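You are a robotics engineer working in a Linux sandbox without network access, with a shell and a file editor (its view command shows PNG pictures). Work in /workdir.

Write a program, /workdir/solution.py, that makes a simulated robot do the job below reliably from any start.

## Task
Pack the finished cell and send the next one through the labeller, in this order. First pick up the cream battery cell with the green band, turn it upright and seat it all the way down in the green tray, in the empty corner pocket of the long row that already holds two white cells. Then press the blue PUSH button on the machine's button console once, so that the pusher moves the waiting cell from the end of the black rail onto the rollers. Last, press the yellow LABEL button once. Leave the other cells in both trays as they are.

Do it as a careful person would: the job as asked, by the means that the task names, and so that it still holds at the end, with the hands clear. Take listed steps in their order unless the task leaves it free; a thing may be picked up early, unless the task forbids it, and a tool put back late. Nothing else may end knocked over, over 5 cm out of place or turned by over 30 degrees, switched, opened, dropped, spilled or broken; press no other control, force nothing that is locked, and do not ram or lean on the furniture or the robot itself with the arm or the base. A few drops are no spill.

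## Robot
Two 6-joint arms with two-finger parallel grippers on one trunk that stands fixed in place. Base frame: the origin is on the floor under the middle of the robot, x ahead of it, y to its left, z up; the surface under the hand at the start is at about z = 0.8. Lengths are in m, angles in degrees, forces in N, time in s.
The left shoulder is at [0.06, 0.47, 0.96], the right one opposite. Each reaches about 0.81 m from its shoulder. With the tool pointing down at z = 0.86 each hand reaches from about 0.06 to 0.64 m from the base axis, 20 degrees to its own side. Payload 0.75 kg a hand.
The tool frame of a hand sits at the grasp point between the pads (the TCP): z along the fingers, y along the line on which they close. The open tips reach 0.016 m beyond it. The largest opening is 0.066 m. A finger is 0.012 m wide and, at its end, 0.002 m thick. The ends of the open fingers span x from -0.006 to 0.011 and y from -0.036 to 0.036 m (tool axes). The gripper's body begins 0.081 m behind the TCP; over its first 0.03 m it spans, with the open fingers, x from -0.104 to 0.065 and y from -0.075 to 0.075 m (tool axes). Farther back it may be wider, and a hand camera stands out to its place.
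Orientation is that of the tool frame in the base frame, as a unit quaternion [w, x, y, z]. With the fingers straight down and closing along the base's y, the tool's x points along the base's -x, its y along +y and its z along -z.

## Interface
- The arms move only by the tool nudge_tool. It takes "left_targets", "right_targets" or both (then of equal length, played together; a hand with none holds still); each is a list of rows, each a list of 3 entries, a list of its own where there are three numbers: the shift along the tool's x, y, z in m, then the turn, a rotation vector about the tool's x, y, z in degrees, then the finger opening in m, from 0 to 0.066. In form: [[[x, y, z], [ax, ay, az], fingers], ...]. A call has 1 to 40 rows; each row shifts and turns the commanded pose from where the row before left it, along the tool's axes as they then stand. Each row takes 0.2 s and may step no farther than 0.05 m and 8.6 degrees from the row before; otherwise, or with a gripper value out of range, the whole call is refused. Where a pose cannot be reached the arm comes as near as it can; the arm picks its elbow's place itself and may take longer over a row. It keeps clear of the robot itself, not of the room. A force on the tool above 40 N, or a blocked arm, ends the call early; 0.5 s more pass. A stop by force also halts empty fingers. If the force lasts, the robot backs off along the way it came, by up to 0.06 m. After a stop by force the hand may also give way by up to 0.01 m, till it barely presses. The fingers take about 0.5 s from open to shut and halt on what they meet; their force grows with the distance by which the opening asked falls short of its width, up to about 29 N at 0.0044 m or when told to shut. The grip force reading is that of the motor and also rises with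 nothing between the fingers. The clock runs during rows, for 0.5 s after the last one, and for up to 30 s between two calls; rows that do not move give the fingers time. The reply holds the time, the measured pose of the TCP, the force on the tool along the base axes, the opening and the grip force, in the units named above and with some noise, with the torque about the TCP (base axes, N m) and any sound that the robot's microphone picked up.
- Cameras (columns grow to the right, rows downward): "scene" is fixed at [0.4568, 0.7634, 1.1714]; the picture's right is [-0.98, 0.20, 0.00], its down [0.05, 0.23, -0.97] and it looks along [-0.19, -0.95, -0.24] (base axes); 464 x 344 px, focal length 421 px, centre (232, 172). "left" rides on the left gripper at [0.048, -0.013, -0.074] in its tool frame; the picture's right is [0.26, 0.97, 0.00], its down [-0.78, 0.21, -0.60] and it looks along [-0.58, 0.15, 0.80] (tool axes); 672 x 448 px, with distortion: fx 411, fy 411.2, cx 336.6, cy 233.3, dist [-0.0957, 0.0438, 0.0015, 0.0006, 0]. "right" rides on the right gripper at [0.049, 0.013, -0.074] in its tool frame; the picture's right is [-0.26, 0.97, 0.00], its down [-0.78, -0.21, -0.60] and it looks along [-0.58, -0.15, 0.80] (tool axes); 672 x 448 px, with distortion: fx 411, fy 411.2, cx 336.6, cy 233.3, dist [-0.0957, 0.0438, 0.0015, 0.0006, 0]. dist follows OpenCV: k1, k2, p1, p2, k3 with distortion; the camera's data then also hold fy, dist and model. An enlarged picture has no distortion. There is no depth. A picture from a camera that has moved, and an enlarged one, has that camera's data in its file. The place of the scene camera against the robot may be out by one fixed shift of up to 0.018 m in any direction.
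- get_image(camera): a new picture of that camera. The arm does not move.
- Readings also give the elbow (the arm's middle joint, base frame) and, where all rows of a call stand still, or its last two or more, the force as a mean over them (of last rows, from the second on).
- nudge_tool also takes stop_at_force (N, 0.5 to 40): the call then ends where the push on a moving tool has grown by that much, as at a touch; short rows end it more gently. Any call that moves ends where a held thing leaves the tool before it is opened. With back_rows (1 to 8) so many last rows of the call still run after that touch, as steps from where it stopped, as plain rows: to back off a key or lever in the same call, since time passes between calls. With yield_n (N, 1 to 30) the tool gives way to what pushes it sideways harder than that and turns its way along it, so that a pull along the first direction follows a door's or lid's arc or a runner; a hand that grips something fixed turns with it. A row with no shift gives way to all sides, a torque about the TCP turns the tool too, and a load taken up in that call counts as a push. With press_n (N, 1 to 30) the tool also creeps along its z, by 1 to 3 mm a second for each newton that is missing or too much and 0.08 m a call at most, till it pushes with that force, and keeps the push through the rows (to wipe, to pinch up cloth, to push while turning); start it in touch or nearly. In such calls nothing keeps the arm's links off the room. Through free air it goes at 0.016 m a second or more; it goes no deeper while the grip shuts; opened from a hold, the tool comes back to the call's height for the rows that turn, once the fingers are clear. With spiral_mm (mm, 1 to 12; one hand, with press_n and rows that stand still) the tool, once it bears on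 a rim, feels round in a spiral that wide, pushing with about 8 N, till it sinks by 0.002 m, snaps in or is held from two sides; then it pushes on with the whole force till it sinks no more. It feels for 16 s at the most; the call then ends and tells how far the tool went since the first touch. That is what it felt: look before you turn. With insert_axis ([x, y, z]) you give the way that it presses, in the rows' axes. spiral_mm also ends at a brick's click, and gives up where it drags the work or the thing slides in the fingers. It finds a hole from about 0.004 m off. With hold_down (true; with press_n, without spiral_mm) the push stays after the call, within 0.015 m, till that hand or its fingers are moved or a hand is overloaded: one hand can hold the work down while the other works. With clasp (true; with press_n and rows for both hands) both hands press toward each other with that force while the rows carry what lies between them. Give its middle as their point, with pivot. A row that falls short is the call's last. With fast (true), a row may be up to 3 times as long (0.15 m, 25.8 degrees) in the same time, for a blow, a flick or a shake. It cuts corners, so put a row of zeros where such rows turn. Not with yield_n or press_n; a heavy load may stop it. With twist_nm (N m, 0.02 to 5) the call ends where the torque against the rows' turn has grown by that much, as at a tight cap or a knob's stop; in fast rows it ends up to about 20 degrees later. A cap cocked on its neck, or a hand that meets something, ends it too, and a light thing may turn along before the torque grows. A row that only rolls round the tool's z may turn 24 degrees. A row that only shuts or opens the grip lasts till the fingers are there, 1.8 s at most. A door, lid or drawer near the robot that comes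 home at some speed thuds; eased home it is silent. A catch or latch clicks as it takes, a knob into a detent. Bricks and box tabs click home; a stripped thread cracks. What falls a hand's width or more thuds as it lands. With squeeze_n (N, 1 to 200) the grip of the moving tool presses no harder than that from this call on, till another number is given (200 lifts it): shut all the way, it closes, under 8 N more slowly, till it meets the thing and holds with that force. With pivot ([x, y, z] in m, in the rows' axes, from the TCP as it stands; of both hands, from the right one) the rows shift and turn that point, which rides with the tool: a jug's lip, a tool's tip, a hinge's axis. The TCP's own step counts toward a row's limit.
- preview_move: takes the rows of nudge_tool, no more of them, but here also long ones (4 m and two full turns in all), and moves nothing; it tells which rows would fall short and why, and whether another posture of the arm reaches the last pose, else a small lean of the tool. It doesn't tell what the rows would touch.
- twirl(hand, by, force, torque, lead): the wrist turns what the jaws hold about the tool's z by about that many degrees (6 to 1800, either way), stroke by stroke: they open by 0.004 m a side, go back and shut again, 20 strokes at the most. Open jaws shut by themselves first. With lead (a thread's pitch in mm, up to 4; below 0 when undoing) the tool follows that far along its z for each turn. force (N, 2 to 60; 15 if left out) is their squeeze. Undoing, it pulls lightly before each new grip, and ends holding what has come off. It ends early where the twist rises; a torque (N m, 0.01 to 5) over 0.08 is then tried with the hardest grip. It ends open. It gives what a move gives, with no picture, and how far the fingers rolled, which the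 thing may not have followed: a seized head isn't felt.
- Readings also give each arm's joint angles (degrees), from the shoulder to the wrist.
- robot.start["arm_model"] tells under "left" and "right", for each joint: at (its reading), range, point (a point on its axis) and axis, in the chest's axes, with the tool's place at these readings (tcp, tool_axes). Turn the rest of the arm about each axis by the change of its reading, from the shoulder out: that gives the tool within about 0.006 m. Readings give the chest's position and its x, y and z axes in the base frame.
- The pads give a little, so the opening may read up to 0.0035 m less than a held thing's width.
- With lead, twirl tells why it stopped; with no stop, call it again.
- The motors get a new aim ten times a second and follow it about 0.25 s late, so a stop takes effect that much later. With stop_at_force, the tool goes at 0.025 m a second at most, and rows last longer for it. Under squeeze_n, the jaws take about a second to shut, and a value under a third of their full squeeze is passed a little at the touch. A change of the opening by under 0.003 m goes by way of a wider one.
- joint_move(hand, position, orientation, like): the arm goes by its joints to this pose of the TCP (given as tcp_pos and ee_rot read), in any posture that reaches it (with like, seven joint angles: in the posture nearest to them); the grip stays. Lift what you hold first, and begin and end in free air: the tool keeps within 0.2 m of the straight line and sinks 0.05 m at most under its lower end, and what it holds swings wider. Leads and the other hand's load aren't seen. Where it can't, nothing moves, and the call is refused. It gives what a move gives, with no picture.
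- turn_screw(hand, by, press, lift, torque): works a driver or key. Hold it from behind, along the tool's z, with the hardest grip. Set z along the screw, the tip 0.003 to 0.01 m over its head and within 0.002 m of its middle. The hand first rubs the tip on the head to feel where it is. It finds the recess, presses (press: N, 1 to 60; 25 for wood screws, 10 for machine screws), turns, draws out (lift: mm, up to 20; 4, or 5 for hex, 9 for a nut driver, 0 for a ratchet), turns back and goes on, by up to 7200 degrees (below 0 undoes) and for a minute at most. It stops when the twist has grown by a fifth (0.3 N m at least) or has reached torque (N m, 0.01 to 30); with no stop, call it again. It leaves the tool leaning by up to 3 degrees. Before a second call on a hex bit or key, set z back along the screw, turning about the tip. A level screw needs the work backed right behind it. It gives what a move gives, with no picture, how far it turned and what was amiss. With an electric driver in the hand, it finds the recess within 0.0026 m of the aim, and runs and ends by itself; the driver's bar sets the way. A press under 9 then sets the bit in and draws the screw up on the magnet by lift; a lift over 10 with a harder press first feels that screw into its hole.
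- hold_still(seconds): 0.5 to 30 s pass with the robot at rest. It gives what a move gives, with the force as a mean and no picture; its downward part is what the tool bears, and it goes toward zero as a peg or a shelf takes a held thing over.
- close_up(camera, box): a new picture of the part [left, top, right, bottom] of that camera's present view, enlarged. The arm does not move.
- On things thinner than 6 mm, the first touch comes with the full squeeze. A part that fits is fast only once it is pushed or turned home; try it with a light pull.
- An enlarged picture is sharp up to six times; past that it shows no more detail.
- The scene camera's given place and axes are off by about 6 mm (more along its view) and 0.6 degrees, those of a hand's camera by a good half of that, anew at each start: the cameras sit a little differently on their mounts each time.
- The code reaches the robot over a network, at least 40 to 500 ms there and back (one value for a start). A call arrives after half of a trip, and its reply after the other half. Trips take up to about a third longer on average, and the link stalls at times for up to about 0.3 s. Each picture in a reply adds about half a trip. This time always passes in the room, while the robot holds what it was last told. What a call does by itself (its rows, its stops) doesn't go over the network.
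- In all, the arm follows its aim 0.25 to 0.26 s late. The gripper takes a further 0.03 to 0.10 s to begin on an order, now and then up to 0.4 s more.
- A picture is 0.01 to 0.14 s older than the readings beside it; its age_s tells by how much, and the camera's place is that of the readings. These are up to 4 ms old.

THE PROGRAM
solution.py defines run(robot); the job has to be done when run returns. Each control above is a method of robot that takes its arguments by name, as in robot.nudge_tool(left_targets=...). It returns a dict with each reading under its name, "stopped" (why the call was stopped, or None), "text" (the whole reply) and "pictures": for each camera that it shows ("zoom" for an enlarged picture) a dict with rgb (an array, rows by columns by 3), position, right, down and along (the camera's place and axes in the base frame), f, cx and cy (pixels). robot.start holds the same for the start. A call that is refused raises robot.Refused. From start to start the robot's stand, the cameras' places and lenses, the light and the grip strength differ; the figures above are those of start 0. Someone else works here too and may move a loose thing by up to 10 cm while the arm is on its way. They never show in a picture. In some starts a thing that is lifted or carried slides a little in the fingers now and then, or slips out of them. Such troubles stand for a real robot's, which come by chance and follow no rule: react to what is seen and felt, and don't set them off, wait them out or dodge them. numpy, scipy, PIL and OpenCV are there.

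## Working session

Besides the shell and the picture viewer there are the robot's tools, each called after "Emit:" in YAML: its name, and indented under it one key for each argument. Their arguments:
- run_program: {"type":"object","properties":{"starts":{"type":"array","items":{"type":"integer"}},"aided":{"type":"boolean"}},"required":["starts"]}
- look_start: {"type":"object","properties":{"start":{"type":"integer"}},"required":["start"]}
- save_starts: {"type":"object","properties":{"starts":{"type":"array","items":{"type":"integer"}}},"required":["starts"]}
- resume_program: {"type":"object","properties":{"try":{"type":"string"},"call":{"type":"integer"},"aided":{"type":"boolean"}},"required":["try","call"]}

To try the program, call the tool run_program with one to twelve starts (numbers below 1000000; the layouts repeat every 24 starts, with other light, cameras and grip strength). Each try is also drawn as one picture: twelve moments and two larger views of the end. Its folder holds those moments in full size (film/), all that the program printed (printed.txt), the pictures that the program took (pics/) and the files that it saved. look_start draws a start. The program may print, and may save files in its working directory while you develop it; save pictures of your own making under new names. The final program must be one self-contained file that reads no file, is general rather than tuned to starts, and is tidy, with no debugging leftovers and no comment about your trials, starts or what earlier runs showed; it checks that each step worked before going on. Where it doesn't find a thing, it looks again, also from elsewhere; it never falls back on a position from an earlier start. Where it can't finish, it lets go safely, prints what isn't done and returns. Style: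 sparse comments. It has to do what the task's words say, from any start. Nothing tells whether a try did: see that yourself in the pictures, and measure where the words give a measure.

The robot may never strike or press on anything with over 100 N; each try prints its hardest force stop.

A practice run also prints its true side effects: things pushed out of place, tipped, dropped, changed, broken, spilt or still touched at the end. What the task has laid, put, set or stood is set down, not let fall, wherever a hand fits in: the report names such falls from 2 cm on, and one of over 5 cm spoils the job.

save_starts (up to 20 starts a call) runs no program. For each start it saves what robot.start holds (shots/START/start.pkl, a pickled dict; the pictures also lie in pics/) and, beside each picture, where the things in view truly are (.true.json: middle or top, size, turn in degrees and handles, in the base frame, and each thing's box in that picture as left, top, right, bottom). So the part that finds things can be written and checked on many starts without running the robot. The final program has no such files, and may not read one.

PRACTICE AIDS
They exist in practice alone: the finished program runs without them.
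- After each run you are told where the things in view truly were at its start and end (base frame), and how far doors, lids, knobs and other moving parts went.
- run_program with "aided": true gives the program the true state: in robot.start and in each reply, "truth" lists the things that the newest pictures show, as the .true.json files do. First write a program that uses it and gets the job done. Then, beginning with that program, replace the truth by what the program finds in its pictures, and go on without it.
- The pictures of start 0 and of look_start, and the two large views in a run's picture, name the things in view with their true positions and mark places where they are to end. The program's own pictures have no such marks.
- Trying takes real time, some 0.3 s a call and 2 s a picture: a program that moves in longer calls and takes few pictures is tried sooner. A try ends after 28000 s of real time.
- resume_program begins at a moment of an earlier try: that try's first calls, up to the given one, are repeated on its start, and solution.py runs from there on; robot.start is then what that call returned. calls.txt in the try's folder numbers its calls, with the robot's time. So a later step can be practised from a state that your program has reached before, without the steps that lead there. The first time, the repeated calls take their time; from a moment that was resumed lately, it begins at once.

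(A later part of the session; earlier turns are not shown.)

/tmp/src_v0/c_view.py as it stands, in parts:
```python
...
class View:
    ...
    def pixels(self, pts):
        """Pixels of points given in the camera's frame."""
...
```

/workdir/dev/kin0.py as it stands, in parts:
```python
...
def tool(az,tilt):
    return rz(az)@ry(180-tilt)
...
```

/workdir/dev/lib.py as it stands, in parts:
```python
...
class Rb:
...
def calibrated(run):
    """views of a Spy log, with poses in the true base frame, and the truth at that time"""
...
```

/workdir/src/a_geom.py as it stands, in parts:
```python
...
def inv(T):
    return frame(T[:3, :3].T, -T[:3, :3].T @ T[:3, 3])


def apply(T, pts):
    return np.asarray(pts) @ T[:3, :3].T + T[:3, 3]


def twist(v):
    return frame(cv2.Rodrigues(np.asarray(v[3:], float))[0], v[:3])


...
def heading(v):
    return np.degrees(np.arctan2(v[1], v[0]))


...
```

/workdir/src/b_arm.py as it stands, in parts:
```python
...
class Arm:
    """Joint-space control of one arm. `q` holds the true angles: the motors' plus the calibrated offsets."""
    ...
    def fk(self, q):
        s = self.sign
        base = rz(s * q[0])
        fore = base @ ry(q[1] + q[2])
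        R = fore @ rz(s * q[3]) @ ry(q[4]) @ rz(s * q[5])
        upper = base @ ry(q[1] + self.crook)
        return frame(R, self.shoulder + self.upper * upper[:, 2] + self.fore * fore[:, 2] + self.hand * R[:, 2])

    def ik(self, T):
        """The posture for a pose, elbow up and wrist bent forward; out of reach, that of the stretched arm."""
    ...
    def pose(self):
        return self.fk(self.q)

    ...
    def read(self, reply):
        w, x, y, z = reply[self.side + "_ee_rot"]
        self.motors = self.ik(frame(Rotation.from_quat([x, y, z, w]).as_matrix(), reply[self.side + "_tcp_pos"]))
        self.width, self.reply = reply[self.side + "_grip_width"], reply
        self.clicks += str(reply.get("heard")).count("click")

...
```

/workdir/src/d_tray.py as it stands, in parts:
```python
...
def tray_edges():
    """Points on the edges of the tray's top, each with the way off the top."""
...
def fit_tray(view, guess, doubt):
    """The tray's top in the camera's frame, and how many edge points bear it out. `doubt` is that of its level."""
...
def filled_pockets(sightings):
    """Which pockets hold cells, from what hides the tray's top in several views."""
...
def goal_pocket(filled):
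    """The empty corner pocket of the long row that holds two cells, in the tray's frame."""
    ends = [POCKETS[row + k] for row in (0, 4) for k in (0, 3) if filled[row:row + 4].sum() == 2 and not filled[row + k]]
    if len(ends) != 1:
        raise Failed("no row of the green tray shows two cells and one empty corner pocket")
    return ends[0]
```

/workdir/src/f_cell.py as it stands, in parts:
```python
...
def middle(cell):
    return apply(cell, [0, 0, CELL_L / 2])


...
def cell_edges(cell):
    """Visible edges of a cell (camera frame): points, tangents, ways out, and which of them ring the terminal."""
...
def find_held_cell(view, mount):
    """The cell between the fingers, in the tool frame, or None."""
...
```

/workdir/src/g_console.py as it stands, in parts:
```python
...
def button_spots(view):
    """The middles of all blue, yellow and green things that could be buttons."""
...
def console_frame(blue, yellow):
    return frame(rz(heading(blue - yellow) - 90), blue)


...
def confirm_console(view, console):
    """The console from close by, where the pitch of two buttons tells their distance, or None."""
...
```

Emit:
run_program:
  starts: [0,1,2]
  aided: true

```text
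start 0: the program ran to its end; ended at 307 s after 109 calls; force stops 0; side effects: none; picture: runs/013_start0/film.png
truly, at the start (base frame, m): labelled cell middle [0.38, 0.195, 0.811], turned 0.0 degrees; green finished tray pocket two top [0.371, 0.067, 0.803], turned 180.0 degrees; blue push button middle [0.517, 0.031, 0.857], slid to -0.0 (shut 0.0, open 0.003); yellow label button middle [0.517, -0.009, 0.857], slid to -0.0 (shut 0.0, open 0.003); stock cell middle [0.371, -0.047, 0.838], turned -90.0 degrees; stock cell middle [0.371, -0.009, 0.838], turned -90.0 degrees; stock cell middle [0.409, -0.047, 0.838], turned -90.0 degrees; green finished tray middle [0.39, 0.01, 0.813], turned 180.0 degrees; red emergency stop middle [0.517, -0.142, 0.877], slid to 0.0 (shut 0.0, open 0.006); black reset button middle [0.517, -0.089, 0.857], slid to -0.0 (shut 0.0, open 0.003); green cycle button middle [0.517, -0.049, 0.857], slid to -0.0 (shut 0.0, open 0.003); white feed button middle [0.517, 0.071, 0.857], slid to -0.0 (shut 0.0, open 0.003); new cell middle [0.519, 0.153, 0.838], turned -61.0 degrees; new cell middle [0.519, 0.191, 0.838], turned -99.0 degrees; red main switch middle [0.571, -0.142, 0.862], turned to 90.0 degrees (shut 0.0, open 90.0); new cell middle [0.519, 0.229, 0.838], turned 94.0 degrees
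truly, at the end (base frame, m): labelled cell middle [0.376, 0.064, 0.838], turned 33.0 degrees; green finished tray pocket two top [0.375, 0.065, 0.803], turned 179.0 degrees; blue push button middle [0.517, 0.031, 0.857], slid to -0.0 (shut 0.0, open 0.003); yellow label button middle [0.517, -0.009, 0.857], slid to -0.0 (shut 0.0, open 0.003); new cell middle [0.519, 0.267, 0.838], turned -111.0 degrees; new cell middle [0.519, 0.229, 0.838], turned 94.0 degrees; new cell middle [0.519, 0.191, 0.838], turned -99.0 degrees; cleaning brush middle [0.52, -0.37, 0.817], turned -96.0 degrees; red emergency stop middle [0.517, -0.142, 0.877], slid to 0.0 (shut 0.0, open 0.006); stock cell middle [0.372, -0.049, 0.838], turned -91.0 degrees; new cell middle [0.557, 0.267, 0.838], turned 129.0 degrees; new cell middle [0.519, 0.153, 0.838], turned -61.0 degrees; new cell middle [0.557, 0.229, 0.838], turned 46.0 degrees
truly, parts that move: blue push button slides from 0 (shut) to 3 (open) mm: -0 at the start, -0 to 3 on the way, -0 at the end; yellow label button slides from 0 (shut) to 3 (open) mm: -0 at the start, -0 to -0 on the way, -0 at the end; red emergency stop slides from 0 (shut) to 6 (open) mm: 0 at the start, 0 to 0 on the way, 0 at the end; black reset button slides from 0 (shut) to 3 (open) mm: -0 at the start, -0 to -0 on the way, -0 at the end; green cycle button slides from 0 (shut) to 3 (open) mm: -0 at the start, -0 to -0 on the way, -0 at the end; white feed button slides from 0 (shut) to 3 (open) mm: -0 at the start, -0 to -0 on the way, -0 at the end; red main switch turns from 0 (shut) to 90 (open) degrees: 90 at the start, 90 to 90 on the way, 90 at the end; red tester probe slides from 0 (shut) to 13 (open) mm: 0 at the start, 0 to 0 on the way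, 0 at the end
Not done: press LABEL (the button did not click).
cpu 14

start 1: the program ran to its end; ended at 396 s after 172 calls; force stops 0; side effects: none; picture: runs/013_start1/film.png
truly, at the start (base frame, m): labelled cell middle [0.38, 0.145, 0.811], turned 0.0 degrees; green finished tray pocket two top [0.371, 0.017, 0.803], turned -180.0 degrees; blue push button middle [0.517, -0.019, 0.857], slid to -0.0 (shut 0.0, open 0.003); yellow label button middle [0.517, -0.059, 0.857], slid to -0.0 (shut 0.0, open 0.003); stock cell middle [0.371, -0.097, 0.838], turned -90.0 degrees; stock cell middle [0.409, -0.097, 0.838], turned -90.0 degrees; stock cell middle [0.371, -0.059, 0.838], turned -90.0 degrees; red emergency stop middle [0.517, -0.192, 0.877], slid to 0.0 (shut 0.0, open 0.006); green finished tray middle [0.39, -0.04, 0.813], turned -180.0 degrees; black reset button middle [0.517, -0.139, 0.857], slid to -0.0 (shut 0.0, open 0.003); green cycle button middle [0.517, -0.099, 0.857], slid to -0.0 (shut 0.0, open 0.003); red main switch middle [0.571, -0.192, 0.862], turned to 90.0 degrees (shut 0.0, open 90.0); white feed button middle [0.517, 0.021, 0.857], slid to -0.0 (shut 0.0, open 0.003); new cell middle [0.519, 0.103, 0.838], turned -61.0 degrees; new cell middle [0.519, 0.141, 0.838], turned -99.0 degrees; new cell middle [0.519, 0.179, 0.838], turned 94.0 degrees
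truly, at the end (base frame, m): labelled cell middle [0.376, 0.022, 0.838], turned 142.0 degrees; green finished tray pocket two top [0.375, 0.021, 0.803], turned 179.0 degrees; blue push button middle [0.517, -0.019, 0.857], slid to -0.0 (shut 0.0, open 0.003); yellow label button middle [0.517, -0.059, 0.857], slid to -0.0 (shut 0.0, open 0.003); stock cell middle [0.373, -0.093, 0.838], turned -91.0 degrees; red emergency stop middle [0.517, -0.192, 0.877], slid to 0.0 (shut 0.0, open 0.006); stock cell middle [0.411, -0.094, 0.838], turned -91.0 degrees; stock cell middle [0.374, -0.055, 0.838], turned -91.0 degrees; new cell middle [0.519, 0.179, 0.838], turned 94.0 degrees
truly, parts that move: blue push button slides from 0 (shut) to 3 (open) mm: -0 at the start, -0 to 3 on the way, -0 at the end; yellow label button slides from 0 (shut) to 3 (open) mm: -0 at the start, -0 to 3 on the way, -0 at the end; red emergency stop slides from 0 (shut) to 6 (open) mm: 0 at the start, 0 to 0 on the way, 0 at the end; black reset button slides from 0 (shut) to 3 (open) mm: -0 at the start, -0 to -0 on the way, -0 at the end; green cycle button slides from 0 (shut) to 3 (open) mm: -0 at the start, -0 to -0 on the way, -0 at the end; red main switch turns from 0 (shut) to 90 (open) degrees: 90 at the start, 90 to 90 on the way, 90 at the end; white feed button slides from 0 (shut) to 3 (open) mm: -0 at the start, -0 to -0 on the way, -0 at the end; red tester probe slides from 0 (shut) to 13 (open) mm: 0 at the start, 0 to 0 on the way, 0 at the end
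cpu 17

start 2: the program ran to its end; ended at 334 s after 151 calls; force stops 0; side effects: none; picture: runs/013_start2/film.png
truly, at the start (base frame, m): labelled cell middle [0.38, 0.095, 0.811], turned 0.0 degrees; green finished tray pocket two top [0.371, -0.033, 0.803], turned -180.0 degrees; blue push button middle [0.517, -0.069, 0.857], slid to -0.0 (shut 0.0, open 0.003); yellow label button middle [0.517, -0.109, 0.857], slid to -0.0 (shut 0.0, open 0.003); stock cell middle [0.371, -0.147, 0.838], turned -90.0 degrees; red emergency stop middle [0.517, -0.242, 0.877], slid to 0.0 (shut 0.0, open 0.006); stock cell middle [0.409, -0.147, 0.838], turned -90.0 degrees; stock cell middle [0.371, -0.109, 0.838], turned -90.0 degrees; black reset button middle [0.517, -0.189, 0.857], slid to -0.0 (shut 0.0, open 0.003); green cycle button middle [0.517, -0.149, 0.857], slid to -0.0 (shut 0.0, open 0.003); green finished tray middle [0.39, -0.09, 0.813], turned -180.0 degrees; red main switch middle [0.571, -0.242, 0.862], turned to 90.0 degrees (shut 0.0, open 90.0); white feed button middle [0.517, -0.029, 0.857], slid to -0.0 (shut 0.0, open 0.003); new cell middle [0.519, 0.091, 0.838], turned -99.0 degrees; new cell middle [0.519, 0.129, 0.838], turned 94.0 degrees; new cell middle [0.519, 0.053, 0.838], turned -61.0 degrees
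truly, at the end (base frame, m): labelled cell middle [0.371, -0.03, 0.838], turned 88.0 degrees; green finished tray pocket two top [0.37, -0.031, 0.803], turned -180.0 degrees; blue push button middle [0.517, -0.069, 0.857], slid to -0.0 (shut 0.0, open 0.003); yellow label button middle [0.517, -0.109, 0.857], slid to -0.0 (shut 0.0, open 0.003); stock cell middle [0.371, -0.145, 0.838], turned -90.0 degrees; stock cell middle [0.409, -0.145, 0.838], turned -90.0 degrees; red emergency stop middle [0.517, -0.242, 0.877], slid to 0.0 (shut 0.0, open 0.006); stock cell middle [0.371, -0.107, 0.838], turned -90.0 degrees; black reset button middle [0.517, -0.189, 0.857], slid to -0.0 (shut 0.0, open 0.003); green finished tray middle [0.39, -0.088, 0.813], turned -180.0 degrees; green cycle button middle [0.517, -0.149, 0.857], slid to -0.0 (shut 0.0, open 0.003); red main switch middle [0.571, -0.242, 0.862], turned to 90.0 degrees (shut 0.0, open 90.0)
truly, parts that move: blue push button slides from 0 (shut) to 3 (open) mm: -0 at the start, -0 to 3 on the way, -0 at the end; yellow label button slides from 0 (shut) to 3 (open) mm: -0 at the start, -0 to 3 on the way, -0 at the end; red emergency stop slides from 0 (shut) to 6 (open) mm: 0 at the start, 0 to 0 on the way, 0 at the end; black reset button slides from 0 (shut) to 3 (open) mm: -0 at the start, -0 to -0 on the way, -0 at the end; green cycle button slides from 0 (shut) to 3 (open) mm: -0 at the start, -0 to -0 on the way, -0 at the end; red main switch turns from 0 (shut) to 90 (open) degrees: 90 at the start, 90 to 90 on the way, 90 at the end; white feed button slides from 0 (shut) to 3 (open) mm: -0 at the start, -0 to -0 on the way, -0 at the end
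cpu 16
```

```bash
cd /workdir && for s in 0 1 2; do echo == $s; sed -n '/pick/,$p' runs/013_start$s/trace.txt | cut -c1-190 | sed 's/\] \[[-0-9., ]*\]$/]/' | awk '/nudge/{n++; if(s==0||1){print}; next}{print}' | head -62; done | head -140
```

```text
== 0
31 t120 pick True left [ 52.  44.  75. -20.  91. 148.] 0.0202 ([0.383, 0.194, 0.825], 2.0, 90)
32 t120 gauge  [-45.3   1.4  42.5]
35 t133 gauge  [-40.7   0.8  38.2]
35 t133 find_tray_again True [386.1  13.7 825.3]
37 t136 gauge  [-40.8   0.8  38.2]
37 t136 find_tray_again True [386.1  13.6 825.4]
37 t136 bring True [ 37.  22. 112.  83.  41.  60.] foot-rim [-0.5  0.9 11. ] tilt [ 0.4 -0.6] ([0.371, 0.068, 0.872], 32.0, 1)
38 t139 nudge  [ 0.4 -0.6 -2. ] -> [365.6  79.  889.1]
39 t141 nudge  [ 1.1 -0.8 -2. ] -> [366.3  78.1 889. ]
40 t142 nudge  [ 0.6 -0.1 -2. ] -> [366.7  78.2 885.7]
41 t144 nudge  [ 0.4 -0.2 -2. ] -> [368.3  77.2 885.3]
42 t146 nudge  [-1.2  0.6 -2. ] -> [366.6  78.4 882.1]
43 t148 nudge  [ 0.2 -0.4 -2. ] -> [366.3  78.4 878.4]
44 t150 nudge  [ 0.4 -0.6 -2. ] -> [366.8  77.4 876.2]
45 t151 nudge  [ 0.   0.3 -2. ] -> [367.6  77.2 874.7]
46 t153 nudge  [-0.8  0.5 -2.5] -> [367.1  77.5 873.3]
47 t155 nudge  [-0.5  0.5 -3.2] -> [366.9  77.3 870.9]
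48 t157 nudge  [-0.3  0.7 -2.8] -> [366.7  77.5 869.1]
49 t159 nudge  [-0.2  0.7 -3. ] -> [366.4  78.  866.8]
50 t161 nudge  [-0.1  0.4 -2.7] -> [365.6  78.6 864.8]
51 t162 nudge  [ 0.5 -0.  -2.7] -> [366.1  78.6 861.5]
52 t164 nudge  [ 0.  -0.1 -2. ] -> [367.   78.6 860.2]
53 t166 nudge  [-0.7 -0.  -2.7] -> [366.1  77.4 857.1]
54 t168 nudge  [-0.2  1.  -2. ] -> [367.2  77.4 857.3]
55 t170 nudge  [-1.   1.4 -4.2] -> [367.7  77.2 857. ]
56 t172 nudge  [-1.3  1.5 -6.1] -> [368.   76.9 856.8]
57 t175 nudge  [-1.2  1.6 -7.9] -> [368.9  76.5 856.8]
57 t175 sink False [ 3.9 -4.6  3.5]
58 t175 gauge  [-41.6   2.   36.9]
58 t175 find_tray_again True [389.2  11.  825.1]
61 t184 seat True
63 t193 find_tray_again True [388.4  12.7 827.1]
63 t193 note_cell True [373.7  66.7 834.3] 170 1.0 ([0.376, 0.064, 0.838], 33.0, 0)
63 t193 find_cell 
63 t193 pack 
68 t206 nudge  [-5.7  3.5  0.1] -> [507.3  42.  893.1]
69 t208 nudge  [ 0.7 -0.1 -2. ] -> [507.2  40.7 889.3]
70 t210 nudge  [ 0.8  0.8 -2. ] -> [509.3  41.5 889.5]
71 t212 nudge  [-0.7  0.2 -2. ] -> [508.5  42.1 886.5]
72 t213 nudge  [-0.1 -0.2 -2. ] -> [508.1  42.6 884.9]
73 t215 nudge  [ 0.2 -0.5 -2. ] -> [507.9  42.9 882.4]
73 t215 sink True [-0.5  1.   0.8]
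74 t218 stroke  left [ 40.  39.  73.  20.  37. -33.] clicks 1 con [509.5  39.8 859.7] tip-btn [-1.4  2.2 -3.6] c-q [-0.07, 1.78, 0.15, -0.19, -0.21, -0.34]
76 t226 press 
80 t233 stroke  left [ 43.  43.  61.  14.  42. -25.] clicks 1 con [509.5  39.8 859.7] tip-btn [ 1.5 -0.6 18.7] c-q [0.21, 0.32, 0.59, -0.21, -0.73, -0.02]
84 t243 note_console True [511.3  38.9 861. ]
88 t253 stroke  left [46. 43. 63.  3. 40. -7.] clicks 1 con [511.3  38.9 861. ] tip-btn [ 0.3 -0.5 16.1] c-q [0.05, 0.31, 0.67, 0.48, -0.88, -0.54]
92 t263 note_console True [512.1  38.8 861. ]
96 t272 stroke  left [ 43.  44.  61.  14.  42. -25.] clicks 1 con [512.1  38.8 861. ] tip-btn [ 0.8  0.1 14.3] c-q [0.12, 0.22, 0.68, 0.14, -0.99, -0.42]
100 t282 note_console True [511.9  39.  861. ]
104 t291 stroke  left [ 43.  44.  61.  14.  42. -25.] clicks 1 con [511.9  39.  861. ] tip-btn [ 0.6  0.4 13. ] c-q [-0.06, 0.07, 0.86, 0.1, -0.85, -0.27]
108 t301 note_console True [511.6  39.1 861. ]
108 t301 EXC press Failed('the button did not click')
== 1
33 t117 pick True right [ 56.  60.  42.  25.  51. -45.] 0.0201 ([0.379, 0.144, 0.819], 0.0, 89)
34 t117 gauge  [-39.7  -0.1  38.3]
37 t130 gauge  [-39.3   0.   38.1]
37 t130 find_tray_again True [397.  -39.  826.4]
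37 t130 bring True [ 70.  32.  93. -75.  40. -74.] foot-rim [ 1.1  1.5 16. ] tilt [ 0.1 -0.5] ([0.372, 0.018, 0.876], 139.0, 1)
38 t133 nudge  [-0.8 -1.  -2. ] -> [367.1  16.7 891.2]
39 t134 nudge  [ 1.4 -1.4 -2. ] -> [367.   15.7 889.8]
40 t136 nudge  [ 1.8 -0.8 -2. ] -> [368.6  14.8 889.8]
41 t138 nudge  [ 0.7 -0.2 -2. ] -> [369.4  14.5 888.3]
42 t139 nudge  [ 0.  0. -2.] -> [369.8  14.3 886.5]
43 t141 nudge  [-0.2  0.1 -2. ] -> [370.   14.5 885.1]
44 t143 nudge  [-0.3 -0.1 -2. ] -> [370.   14.3 883. ]
45 t144 nudge  [-0.4  0.2 -2. ] -> [370.2  13.9 881.5]
46 t146 nudge  [-0.5  0.3 -2.5] -> [370.6  14.5 879.9]
47 t148 nudge  [-0.9 -0.4 -3. ] -> [370.7  14.7 879.9]
48 t150 nudge  [-1.  -0.7 -5. ] -> [371.   15.2 880.3]
49 t152 nudge  [-1.3 -1.3 -7.4] -> [371.2  15.4 880. ]
50 t155 nudge  [-1.4 -1.5 -9.3] -> [372.   16.4 879.7]
50 t155 sink False [ 3.9  4.2 26.8]
51 t155 gauge  [-39.3  -0.1  38. ]
51 t155 find_tray_again True [397.1 -39.  826.6]
54 t160 gauge  [-39.3  -0.2  38. ]
54 t160 find_tray_again True [397.1 -38.7 826. ]
54 t160 bring True [ 70.  32.  94. -75.  40. -75.] foot-rim [ 1.  -4.2 13.3] tilt [0.6 0.3] ([0.372, 0.013, 0.873], 140.0, 0)
55 t163 nudge  [-0.4  1.9 -2. ] -> [369.4  12.6 890.2]
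56 t165 nudge  [ 0.4  1.8 -2. ] -> [369.7  13.5 887.3]
57 t166 nudge  [ 0.3  1.3 -2. ] -> [370.5  15.2 886. ]
58 t168 nudge  [-0.3 -0.3 -2. ] -> [370.1  15.4 884.7]
59 t169 nudge  [-0.1 -0.3 -2. ] -> [370.4  15.5 882.8]
60 t171 nudge  [-0.3 -0.4 -2.1] -> [370.5  15.5 881.5]
61 t173 nudge  [-0.4 -0.5 -2.8] -> [370.5  15.1 880. ]
62 t174 nudge  [-0.4 -0.1 -3.3] -> [370.8  15.2 880. ]
63 t176 nudge  [-0.6 -0.4 -5.3] -> [371.2  16.3 880. ]
64 t179 nudge  [-1.1 -1.4 -7.4] -> [371.7  16.7 879.8]
65 t181 nudge  [-1.3 -1.5 -9.2] -> [372.2  17.5 879.9]
65 t181 sink False [ 3.7  4.4 27.2]
66 t181 gauge  [-39.5   0.   37.9]
66 t181 find_tray_again True [397.6 -38.9 826.5]
69 t187 gauge  [-39.4  -0.2  37.8]
69 t187 find_tray_again True [397.  -38.3 826.1]
69 t187 bring True [ 70.  32.  93. -76.  40. -74.] foot-rim [ 2.8 -3.  13.9] tilt [ 0.3 -0.1] ([0.374, 0.014, 0.874], 140.0, 0)
70 t190 nudge  [-1.4  1.4 -2. ] -> [370.2  15.8 894.1]
71 t191 nudge  [-0.4 -0.6 -2. ] -> [370.3  14.7 890.6]
72 t193 nudge  [-0.5  0.2 -2. ] -> [370.   14.3 888.4]
73 t195 nudge  [-0.2  0.5 -2. ] -> [369.7  14.1 886.4]
74 t196 nudge  [ 0.   0.7 -2. ] -> [369.7  14.8 884. ]
75 t198 nudge  [-0.   0.3 -2. ] -> [369.8  15.5 883.4]
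76 t200 nudge  [-0.1 -0.3 -3.4] -> [370.3  16.3 880.8]
77 t201 nudge  [-0.5 -1.1 -2.8] -> [370.3  16.4 879.9]
78 t203 nudge  [-0.6 -1.3 -3.9] -> [370.7  17.1 879.7]
79 t206 nudge  [-1.1 -1.7 -5.9] -> [370.9  18.6 879.4]
80 t208 nudge  [-0.9 -1.8 -7.7] -> [371.5  19.5 879.4]
81 t210 nudge  [-1.  -1.7 -9.9] -> [372.   21.8 879.4]
81 t210 sink False [ 4.7  9.2 27. ]
82 t210 gauge  [-39.5   0.   37.8]
82 t210 find_tray_again True [397.8 -38.7 826.1]
85 t216 gauge  [-39.5  -0.1  37.8]
85 t216 find_tray_again True [397.5 -38.1 826.1]
85 t216 bring True [ 70.  32.  93. -76.  41. -75.] foot-rim [ 2.5 -2.3 15.1] tilt [0.2 0.2] ([0.374, 0.015, 0.875], 139.0, 0)
86 t219 nudge  [-0.9  1.6 -2. ] -> [371.1  16.6 892.9]
87 t220 nudge  [-0.  -0.6 -2. ] -> [371.   16.5 892.1]
88 t222 nudge  [ 0.2 -0.7 -2. ] -> [373.3  15.3 890.2]
== 2
35 t115 pick True right [ 54.  48.  66.  30.  41. -55.] 0.0202 ([0.379, 0.094, 0.819], 0.0, 89)
36 t115 gauge  [-37.   -0.4  37.8]
39 t126 gauge  [-37.1  -0.3  37.8]
39 t126 find_tray_again True [387.6 -90.6 826.5]
41 t129 gauge  [-37.1  -0.2  37.9]
41 t129 find_tray_again True [387.7 -90.6 826.8]
41 t129 bring True [ 73.  49.  61. -52.  89. -67.] foot-rim [-1.8 -0.2 11.6] tilt [0.8 0.3] ([0.37, -0.033, 0.873], 89.0, 1)
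42 t131 nudge  [ 1.3  0.1 -2. ] -> [361.  -30.6 889.1]
43 t132 nudge  [ 0.1  1.8 -2. ] -> [361.4 -27.9 886.1]
44 t134 nudge  [-0.2 -0.1 -2. ] -> [362.1 -26.4 885.6]
45 t136 nudge  [-0.8 -1.3 -2. ] -> [362.  -26.4 885.3]
46 t137 nudge  [-0.7 -1.4 -2. ] -> [360.8 -28.  880.7]
47 t139 nudge  [ 0.1 -0.2 -2. ] -> [360.7 -27.4 879.7]
48 t140 nudge  [ 0.1 -0.6 -3. ] -> [361.9 -27.7 879.1]
49 t142 nudge  [-1.  -0.2 -4.5] -> [361.9 -27.8 879.1]
50 t144 nudge  [-1.  -0.3 -6.5] -> [361.8 -27.8 879.1]
51 t146 nudge  [-1.  -0.4 -8.5] -> [362.4 -27.6 878.9]
51 t146 sink False [ 2.5  0.6 27.1]
52 t146 gauge  [-38.1   0.3  36.2]
52 t146 find_tray_again True [387.8 -90.4 826.7]
55 t151 gauge  [-38.1   0.3  36.2]
55 t151 find_tray_again True [387.7 -89.8 826.7]
```

```bash
cd /workdir && cat > dev/t_bias.py <<'E'
exec(open('/workdir/dev/lib.py').read())
ims=[]
for run in sys.argv[1:]:
    V=calibrated(run); cal=calibrated.cal
    S=[(v,v.seen) for v in V if hasattr(v,'seen')]
    filled=filled_pockets(S); tray=calibrated.W@cal.tray; pk=goal_pocket(filled); E=[]
    for v in V:
        c=v.truth['labelled cell']
        if 0.01<v.width<0.03 and c['tilt']<10 and c['centre'][2]>0.855:
            held=find_held_cell(v,v.arm.mount); seen,sup=fit_tray(v,tray,0.003)
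            if held is None or seen is None: continue
            p=apply(v.pose@seen,pk)
            tp=np.array(v.truth['green finished tray pocket two']['top'])+[0,0,.023]
            e=1000*(apply(v.tool,middle(held))-p-(c['centre']-tp)); E.append(e)
            print(run[5:],v.i,v.arm.side[0],'az %.0f'%heading(v.tool[:,2]),'sup',sup,'err',e,'tilt est',np.degrees((v.tool@held)[:2,2]),'true',c['tilt'],'tray tilt',np.degrees((v.pose@seen)[:2,2]))
            if v.i in (37,41,51,52):
                im=cv2.resize(np.ascontiguousarray(v.raw[...,::-1]),None,fx=2,fy=2,interpolation=cv2.INTER_CUBIC)
                for px in np.vstack([v.pixels(cell_edges(inv(v.arm.mount)@held)[0]),v.pixels(apply(seen,tray_edges()[0]))]): cv2.circle(im,tuple(int(round(x)) for x in 2*px+.5),1,(0,0,255),-1)
                ims.append(im[0:620,330:1030])
    print('  mean',np.mean(E,0))
while len(ims)%3: ims.append(ims[0]*0)
cv2.imwrite('pics/bias.png',np.vstack([np.hstack(ims[i:i+3]) for i in range(0,len(ims),3)]))
E
python3 dev/t_bias.py runs/013_start0 runs/013_start1 runs/013_start2; python3 -c "
import json,glob
for x in json.load(open('/workdir/shots/0/pics/000_left.true.json'))['things'] if isinstance(json.load(open('/workdir/shots/0/pics/000_left.true.json')),dict) else json.load(open('/workdir/shots/0/pics/000_left.true.json')):
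    if 'pocket' in x['name'] or 'labelled' in x['name']: print(x)"
```

```text
013_start0 35 l az -91 sup 91 err [-0.38 -0.15  0.19] tilt est [0.41 0.86] true 1 tray tilt [-0.02  0.02]
013_start0 37 l az -91 sup 98 err [-0.32 -0.5  -0.07] tilt est [ 0.34 -0.61] true 1 tray tilt [-0.01  0.04]
  mean [-0.35 -0.32  0.06]
013_start1 37 r az 20 sup 76 err [0.16 0.17 1.03] tilt est [ 0.1  -0.49] true 1 tray tilt [ 0.   -0.01]
013_start1 51 r az 21 sup 76 err [-0.29  0.28  0.82] tilt est [-0.97 -2.83] true 3 tray tilt [0.09 0.01]
013_start1 54 r az 20 sup 88 err [ 0.33 -0.01  1.21] tilt est [0.6  0.26] true 0 tray tilt [ 0.02 -0.17]
013_start1 66 r az 22 sup 80 err [ 0.66 -0.04  0.62] tilt est [-0.66 -1.57] true 2 tray tilt [-0.   -0.01]
013_start1 69 r az 20 sup 84 err [ 1.   -0.03  0.92] tilt est [ 0.27 -0.07] true 0 tray tilt [ 0.01 -0.08]
013_start1 82 r az 22 sup 71 err [0.52 0.41 0.99] tilt est [-2.26 -2.64] true 4 tray tilt [ 0.03 -0.01]
013_start1 85 r az 19 sup 78 err [0.64 0.85 1.15] tilt est [0.18 0.22] true 0 tray tilt [ 0.02 -0.05]
013_start1 98 r az 21 sup 72 err [0.48 0.85 0.58] tilt est [-2.28 -0.97] true 3 tray tilt [ 0.03 -0.03]
013_start1 101 r az 20 sup 84 err [0.28 0.84 0.99] tilt est [0.04 0.28] true 0 tray tilt [ 0.02 -0.33]
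013_start1 113 r az 21 sup 75 err [0.13 0.35 0.76] tilt est [-1.6  -1.36] true 2 tray tilt [0.04 0.  ]
013_start1 116 r az 19 sup 88 err [ 0.27  1.18 -0.19] tilt est [0.07 0.08] true 0 tray tilt [ 1.   -0.87]
  mean [0.38 0.44 0.81]
013_start2 39 r az -30 sup 102 err [0.36 0.36 0.19] tilt est [0.98 0.76] true 1 tray tilt [-0.02  0.01]
013_start2 41 r az -30 sup 95 err [-0.37 -0.03 -0.43] tilt est [0.76 0.32] true 1 tray tilt [-0.03 -0.  ]
013_start2 52 r az -29 sup 85 err [ 0.12 -0.53 -0.3 ] tilt est [ 1.51 -0.03] true 1 tray tilt [0.   0.01]
013_start2 55 r az -29 sup 96 err [0.23 0.39 0.26] tilt est [ 0.19 -0.03] true 0 tray tilt [-0.03 -0.  ]
013_start2 68 r az -29 sup 79 err [ 0.62  0.11 -1.85] tilt est [-0.9  -0.41] true 1 tray tilt [1.23 0.01]
013_start2 71 r az -29 sup 94 err [-0.39 -0.59 -0.18] tilt est [ 0.37 -0.23] true 0 tray tilt [-0.01 -0.01]
013_start2 82 r az -30 sup 82 err [ 0.9  -0.39 -0.14] tilt est [ 0.04 -0.48] true 0 tray tilt [-0.02 -0.01]
013_start2 85 r az -30 sup 95 err [-0.02  0.23  0.56] tilt est [0.18 0.09] true 0 tray tilt [-0.   -0.01]
  mean [ 0.18 -0.06 -0.24]
{'name': 'labelled cell', 'centre': [0.38, 0.195, 0.811], 'size': [0.021, 0.021, 0.07], 'yaw': 0.0, 'tilt': 90, 'foot_top_z': [0.796, 0.825], 'box': [291, 110, 366, 147]}
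{'name': 'green finished tray pocket two', 'top': [0.371, 0.067, 0.803], 'size': [0.024, 0.024], 'yaw': 180.0}
```

View /workdir/pics/bias.png

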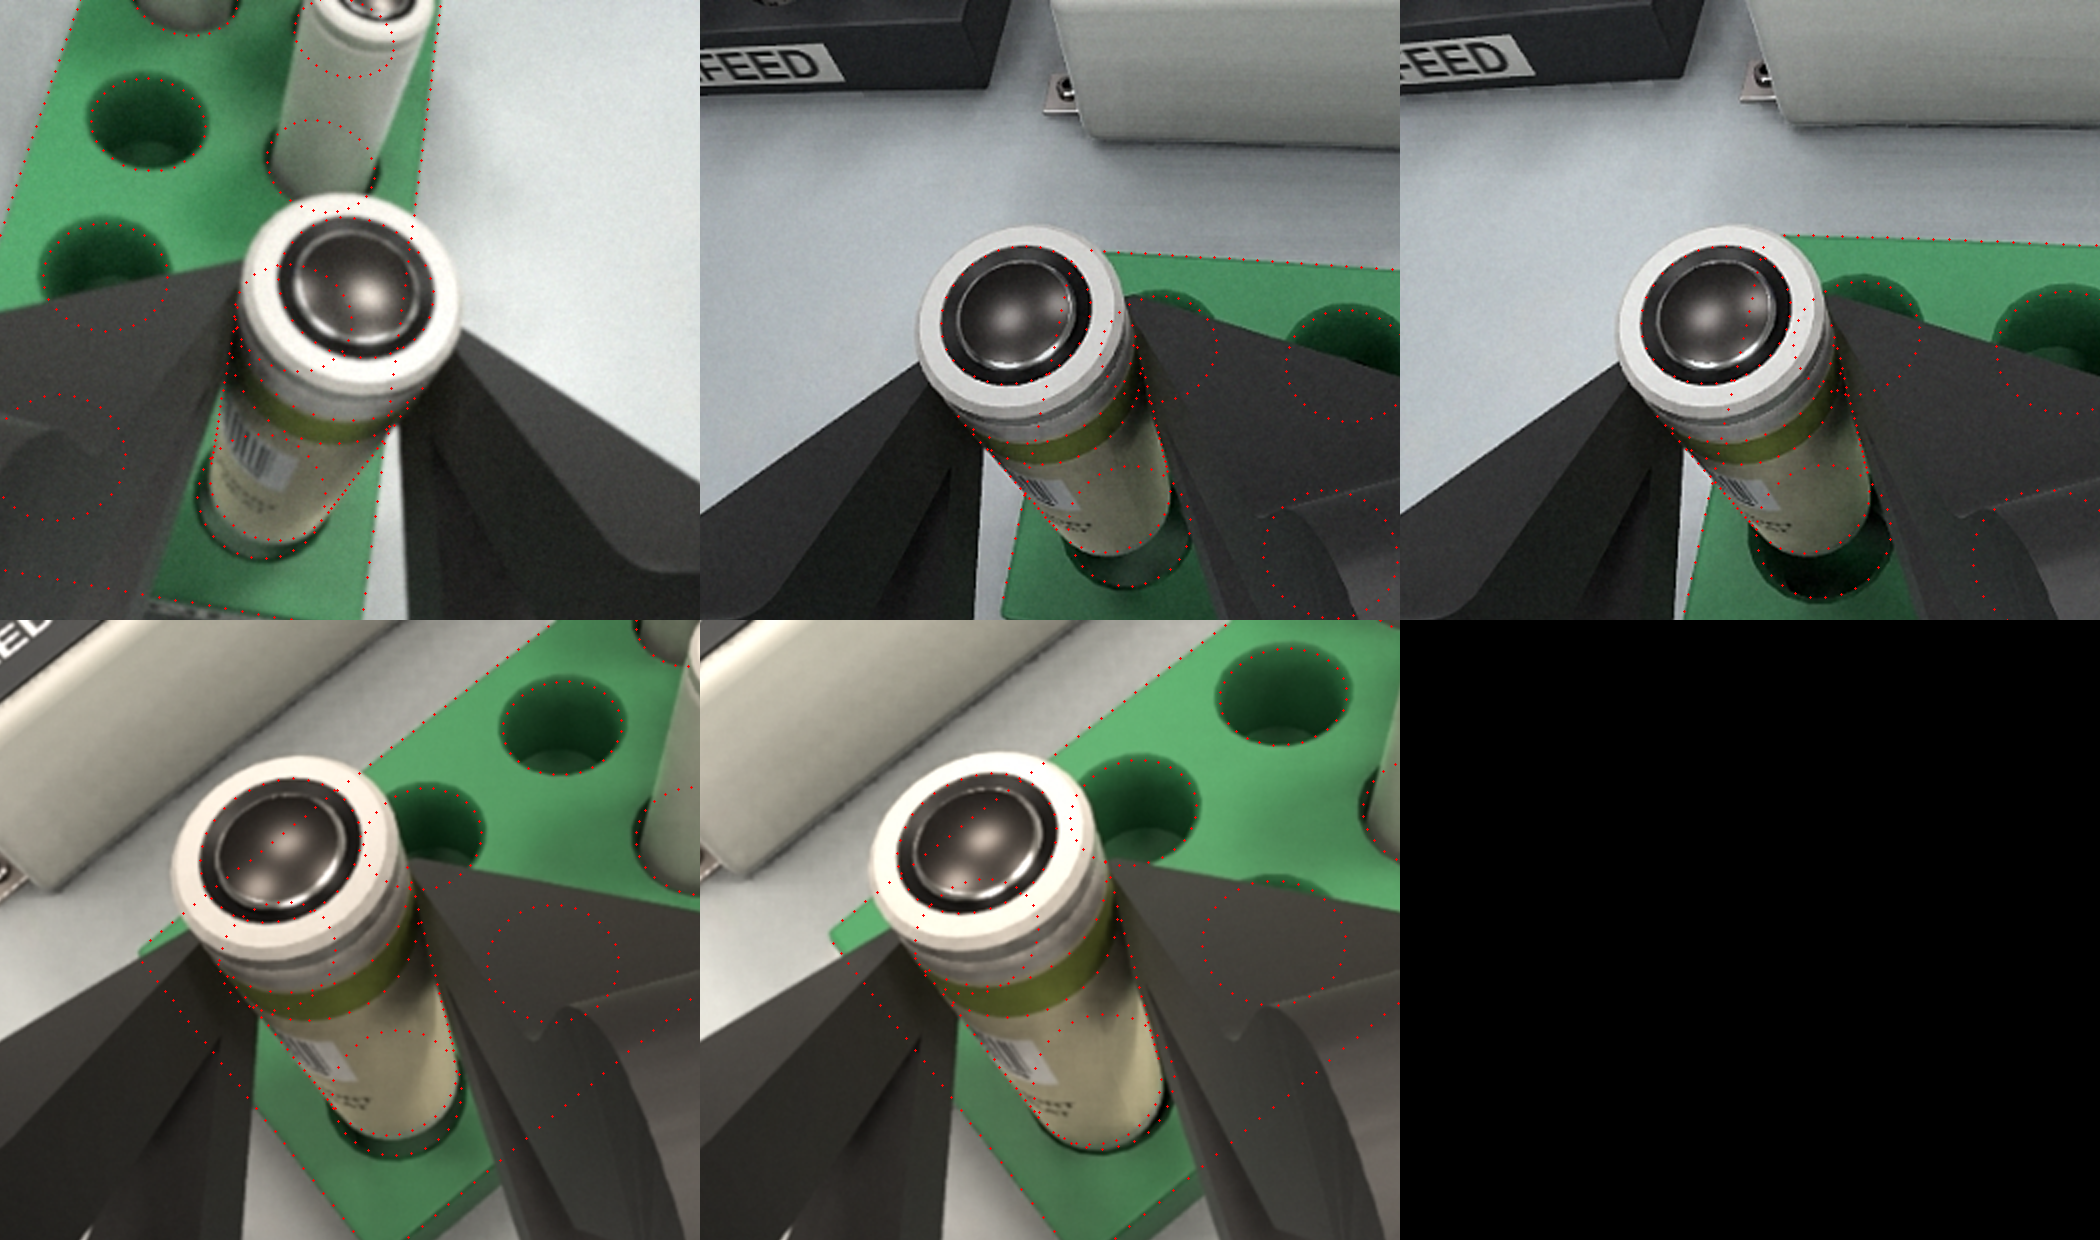

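```bash
cd /workdir && cat > dev/t_btn.py <<'E'
exec(open('/workdir/dev/lib.py').read())
ims=[]
for run in sys.argv[1:]:
    for v in calibrated(run):
        if v.width>0.005: continue
        B=np.array([v.truth[n]['centre'] for n in ('blue push button','yellow label button')]); B[:,2]=.861
        con=console_frame(*B); c=confirm_console(v,con); sp=button_spots(v)
        print(run[5:],v.i,v.arm.side,[[(1000*(p-b)[:2]).round(1) for p in s] for s,b in zip(sp,B)], None if c is None else (1000*(apply(c,BUTTONS)-B)).round(1).tolist())
        ims.append(v.raw[:300,:,::-1])
ims=ims[:9]
while len(ims)%3: ims.append(ims[0]*0)
cv2.imwrite('pics/btn.png',cv2.resize(np.vstack([np.hstack(ims[i:i+3]) for i in range(0,len(ims),3)]),None,fx=.7,fy=.7,interpolation=cv2.INTER_AREA))
E
python3 dev/t_btn.py runs/013_start0 runs/013_start1 runs/013_start2; grep -h stroke runs/013_start[12]/trace.txt
```

```text
013_start0 67 left [[array([-3.3,  3.3])], [array([-3.1,  4.1])]] [[-2.4, 2.0, -1.3], [-2.2, 2.0, -1.3]]
013_start0 80 left [[], [array([-4.1,  3.3])]] None
013_start0 88 left [[], [array([-4.1,  3.1])]] None
013_start0 96 left [[], [array([-3.3,  3.5])]] None
013_start0 104 left [[], [array([-3.6,  3.9])]] None
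013_start1 150 right [[array([-1.5, -0.2])], [array([-2.3,  0.5])]] [[-0.2, 0.7, -1.2], [-1.0, 0.7, -1.2]]
013_start1 163 right [[array([-1.2,  0.4])], [array([-2. ,  0.7])]] [[-0.5, 1.0, -0.5], [-1.3, 1.0, -0.5]]
013_start2 115 right [[array([0.9, 2.4])], []] None
013_start2 123 right [[array([1.2, 1.3])], [array([2.4, 0.8])]] [[0.4, 0.9, 1.1], [1.6, 0.9, 1.1]]
013_start2 141 right [[array([1.5, 2.5])], [array([1.1, 2.2])]] [[1.1, 1.9, 0.7], [0.7, 1.9, 0.7]]
157 t356 stroke  right [45. 43. 66. -5. 37.  8.] clicks 1 con [523.4 -16.5 859.8] tip-btn [-0.1 -1.3 -1.5] c-q [0.13, 1.78, 0.66, -0.69, 0.21, 0.8]
169 t382 stroke  right [ 45.  38.  75. -16.  34.  25.] clicks 2 con [523.1 -16.2 860.4] tip-btn [-0.5 -0.8 -2. ] c-q [0.15, 1.74, 0.6, -0.35, 0.24, 0.35]
115 t260 stroke  right [41. 42. 59. -0. 58.  1.] clicks 0 con [516.4 -72.1 861. ] tip-btn [ 1.6  1.1 18.8] c-q [-0.07, 0.4, 0.76, -0.06, -0.57, 0.1]
135 t295 stroke  right [41. 43. 61. -1. 56.  2.] clicks 1 con [515.5 -70.9 862.1] tip-btn [-1.5 -1.1 -2.8] c-q [0.13, 1.77, 0.57, 0.22, -0.15, -0.13]
148 t321 stroke  right [38. 38. 70.  1. 53. -2.] clicks 3 con [516.1 -69.9 861.7] tip-btn [-2.1 -2.3 -2.6] c-q [0.0, 2.06, 0.45, -0.06, -0.07, 0.17]
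```

View /workdir/pics/btn.png

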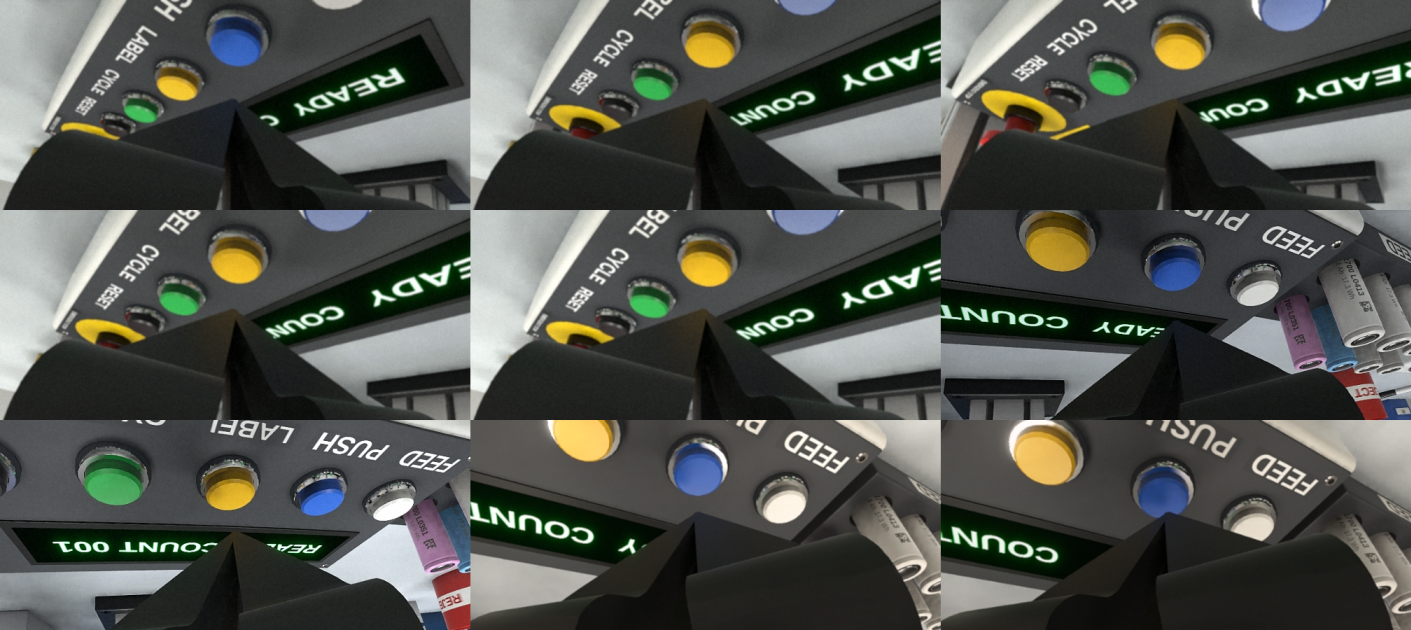

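```bash
cd /workdir && cat > dev/t_j.py <<'E'
exec(open('/workdir/dev/lib.py').read())
np.set_printoptions(precision=2,suppress=True,linewidth=200,floatmode='fixed',sign=' ')
log=pickle.load(open(sys.argv[1]+'/log.pkl','rb')); arms={h:Arm(Rb(log[0][2]),h) for h in ('left','right')}
cmd={h:a.fk(a.motors) for h,a in arms.items()}
for i,(n,kw,r) in enumerate(log):
    if n!='nudge_tool': continue
    h='left' if 'left_targets' in kw else 'right'; a=arms[h]; q0=a.motors.copy(); p0=a.pose[:3,3]
    for row in kw[h+'_targets']: cmd[h]=cmd[h]@twist(np.r_[row[0],np.radians(row[1])])
    a.read(r); c=a.ik(cmd[h])
    if r['stopped']: cmd[h]=a.fk(a.motors)
    if int(sys.argv[2])<=i<=int(sys.argv[3]):
        print(i,len(kw[h+'_targets']),'dq',a.motors-q0,'c-q',(c-a.motors),'dp',(1000*(a.pose[:3,3]-p0)).round(1).tolist(),r[h+'_force'][2],r.get('heard',''),(r['stopped'] or '')[:30])
E
python3 dev/t_j.py runs/013_start2 133 137;python3 dev/t_j.py runs/013_start2 145 151; python3 dev/t_j.py runs/013_start1 156 158;  python3 dev/t_j.py runs/013_start1 168 170; python3 dev/t_j.py runs/013_start0 73 75
```

```text
133 4 dq [-0.01  0.06  0.08  0.08 -0.29 -0.04] c-q [ 0.16  0.45  0.54  0.07 -0.35  0.05] dp [0.3, 0.4, -0.8] 5.7  
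134 4 dq [ 0.06 -0.03  0.50 -0.16 -0.42  0.13] c-q [ 0.11  0.48  0.37  0.23 -0.23 -0.07] dp [-0.7, -0.4, -2.3] 5.2  
135 10 dq [-0.02  0.68 -0.08  0.01  0.40  0.06] c-q [ 0.13  1.77  0.57  0.22 -0.15 -0.13] dp [-1.3, -1.4, -7.2] 10.3 click 
136 14 dq [ 0.05 -1.85 -3.85  0.09  6.19 -0.02] c-q [ 0.08 -2.19 -0.25  0.23  0.04 -0.18] dp [-1.6, -0.6, 36.7] -10.5  
145 4 dq [ 0.03  0.26 -0.06 -0.10 -0.06  0.07] c-q [-0.09  0.62  0.61 -0.00 -0.82 -0.06] dp [0.1, 0.1, -2.2] 5.5  
146 4 dq [-0.02  0.13  0.01  0.01 -0.14 -0.03] c-q [-0.10  0.64  0.73 -0.01 -0.96 -0.04] dp [0.3, -0.0, -1.2] 5.9  
147 4 dq [-0.02  0.10  0.39  0.01 -0.50 -0.03] c-q [-0.08  0.65  0.51 -0.03 -0.74 -0.00] dp [-0.2, -0.4, -2.9] 4.6  
148 10 dq [-0.09  0.59  0.17  0.04  0.33 -0.17] c-q [ 0.00  2.06  0.45 -0.06 -0.07  0.17] dp [-1.7, -2.3, -7.5] 16.0 click, click 
149 14 dq [ 0.03 -2.54 -3.16 -0.08  6.06  0.15] c-q [-0.03 -1.99 -0.46 -0.07  0.08  0.18] dp [-2.0, -1.2, 38.5] -8.3  
151 24 dq [  2.22 -60.64  33.21  -1.17  45.14  42.34] c-q [-0.05 -0.49  0.29  0.21  0.47  0.16] dp [-285.3, -219.0, 219.9] 7.4  
156 4 dq [-0.02  0.18  0.12 -0.02 -0.29  0.01] c-q [ 0.13  0.29  0.43 -0.93 -0.02  0.77] dp [0.2, -0.1, -2.2] 5.5  
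157 10 dq [-0.00  0.51 -0.13 -0.24  0.26 -0.04] c-q [ 0.13  1.78  0.66 -0.69  0.21  0.80] dp [-0.2, -1.1, -5.2] 10.4 click 
158 14 dq [-0.10 -2.69 -3.06  1.52  5.69 -1.34] c-q [ 0.24 -2.04 -0.37 -0.54  0.31  0.20] dp [-0.9, 0.6, 40.2] -8.7  
168 4 dq [-0.02  0.30  0.04  0.02 -0.21  0.06] c-q [ 0.24  0.23  0.56 -0.86 -0.04  0.44] dp [0.0, -0.0, -3.1] 5.5  
169 10 dq [ 0.09  0.51  0.04 -0.51  0.23  0.09] c-q [ 0.15  1.74  0.60 -0.35  0.24  0.35] dp [-0.9, -1.2, -5.8] 10.2 click 
170 14 dq [-0.12 -2.88 -2.81  2.96  5.56 -3.26] c-q [ 0.27 -2.06 -0.27 -0.58  0.31  0.39] dp [-1.0, 0.5, 38.5] -8.9  
73 4 dq [-0.01  0.21  0.05  0.04 -0.04  0.08] c-q [-0.14  0.67 -0.34 -0.25 -0.08  0.03] dp [-0.2, 0.3, -2.6] 3.8  
74 10 dq [-0.07  0.89 -0.32 -0.06  0.61  0.37] c-q [-0.07  1.78  0.15 -0.19 -0.21 -0.34] dp [-0.9, 0.9, -8.6] 10.4 click 
75 14 dq [-0.06 -2.45 -3.24 -2.15  6.05  2.95] c-q [-0.02 -2.10 -0.17 -0.04 -0.41 -0.10] dp [-1.6, -0.9, 37.1] -10.1  
```

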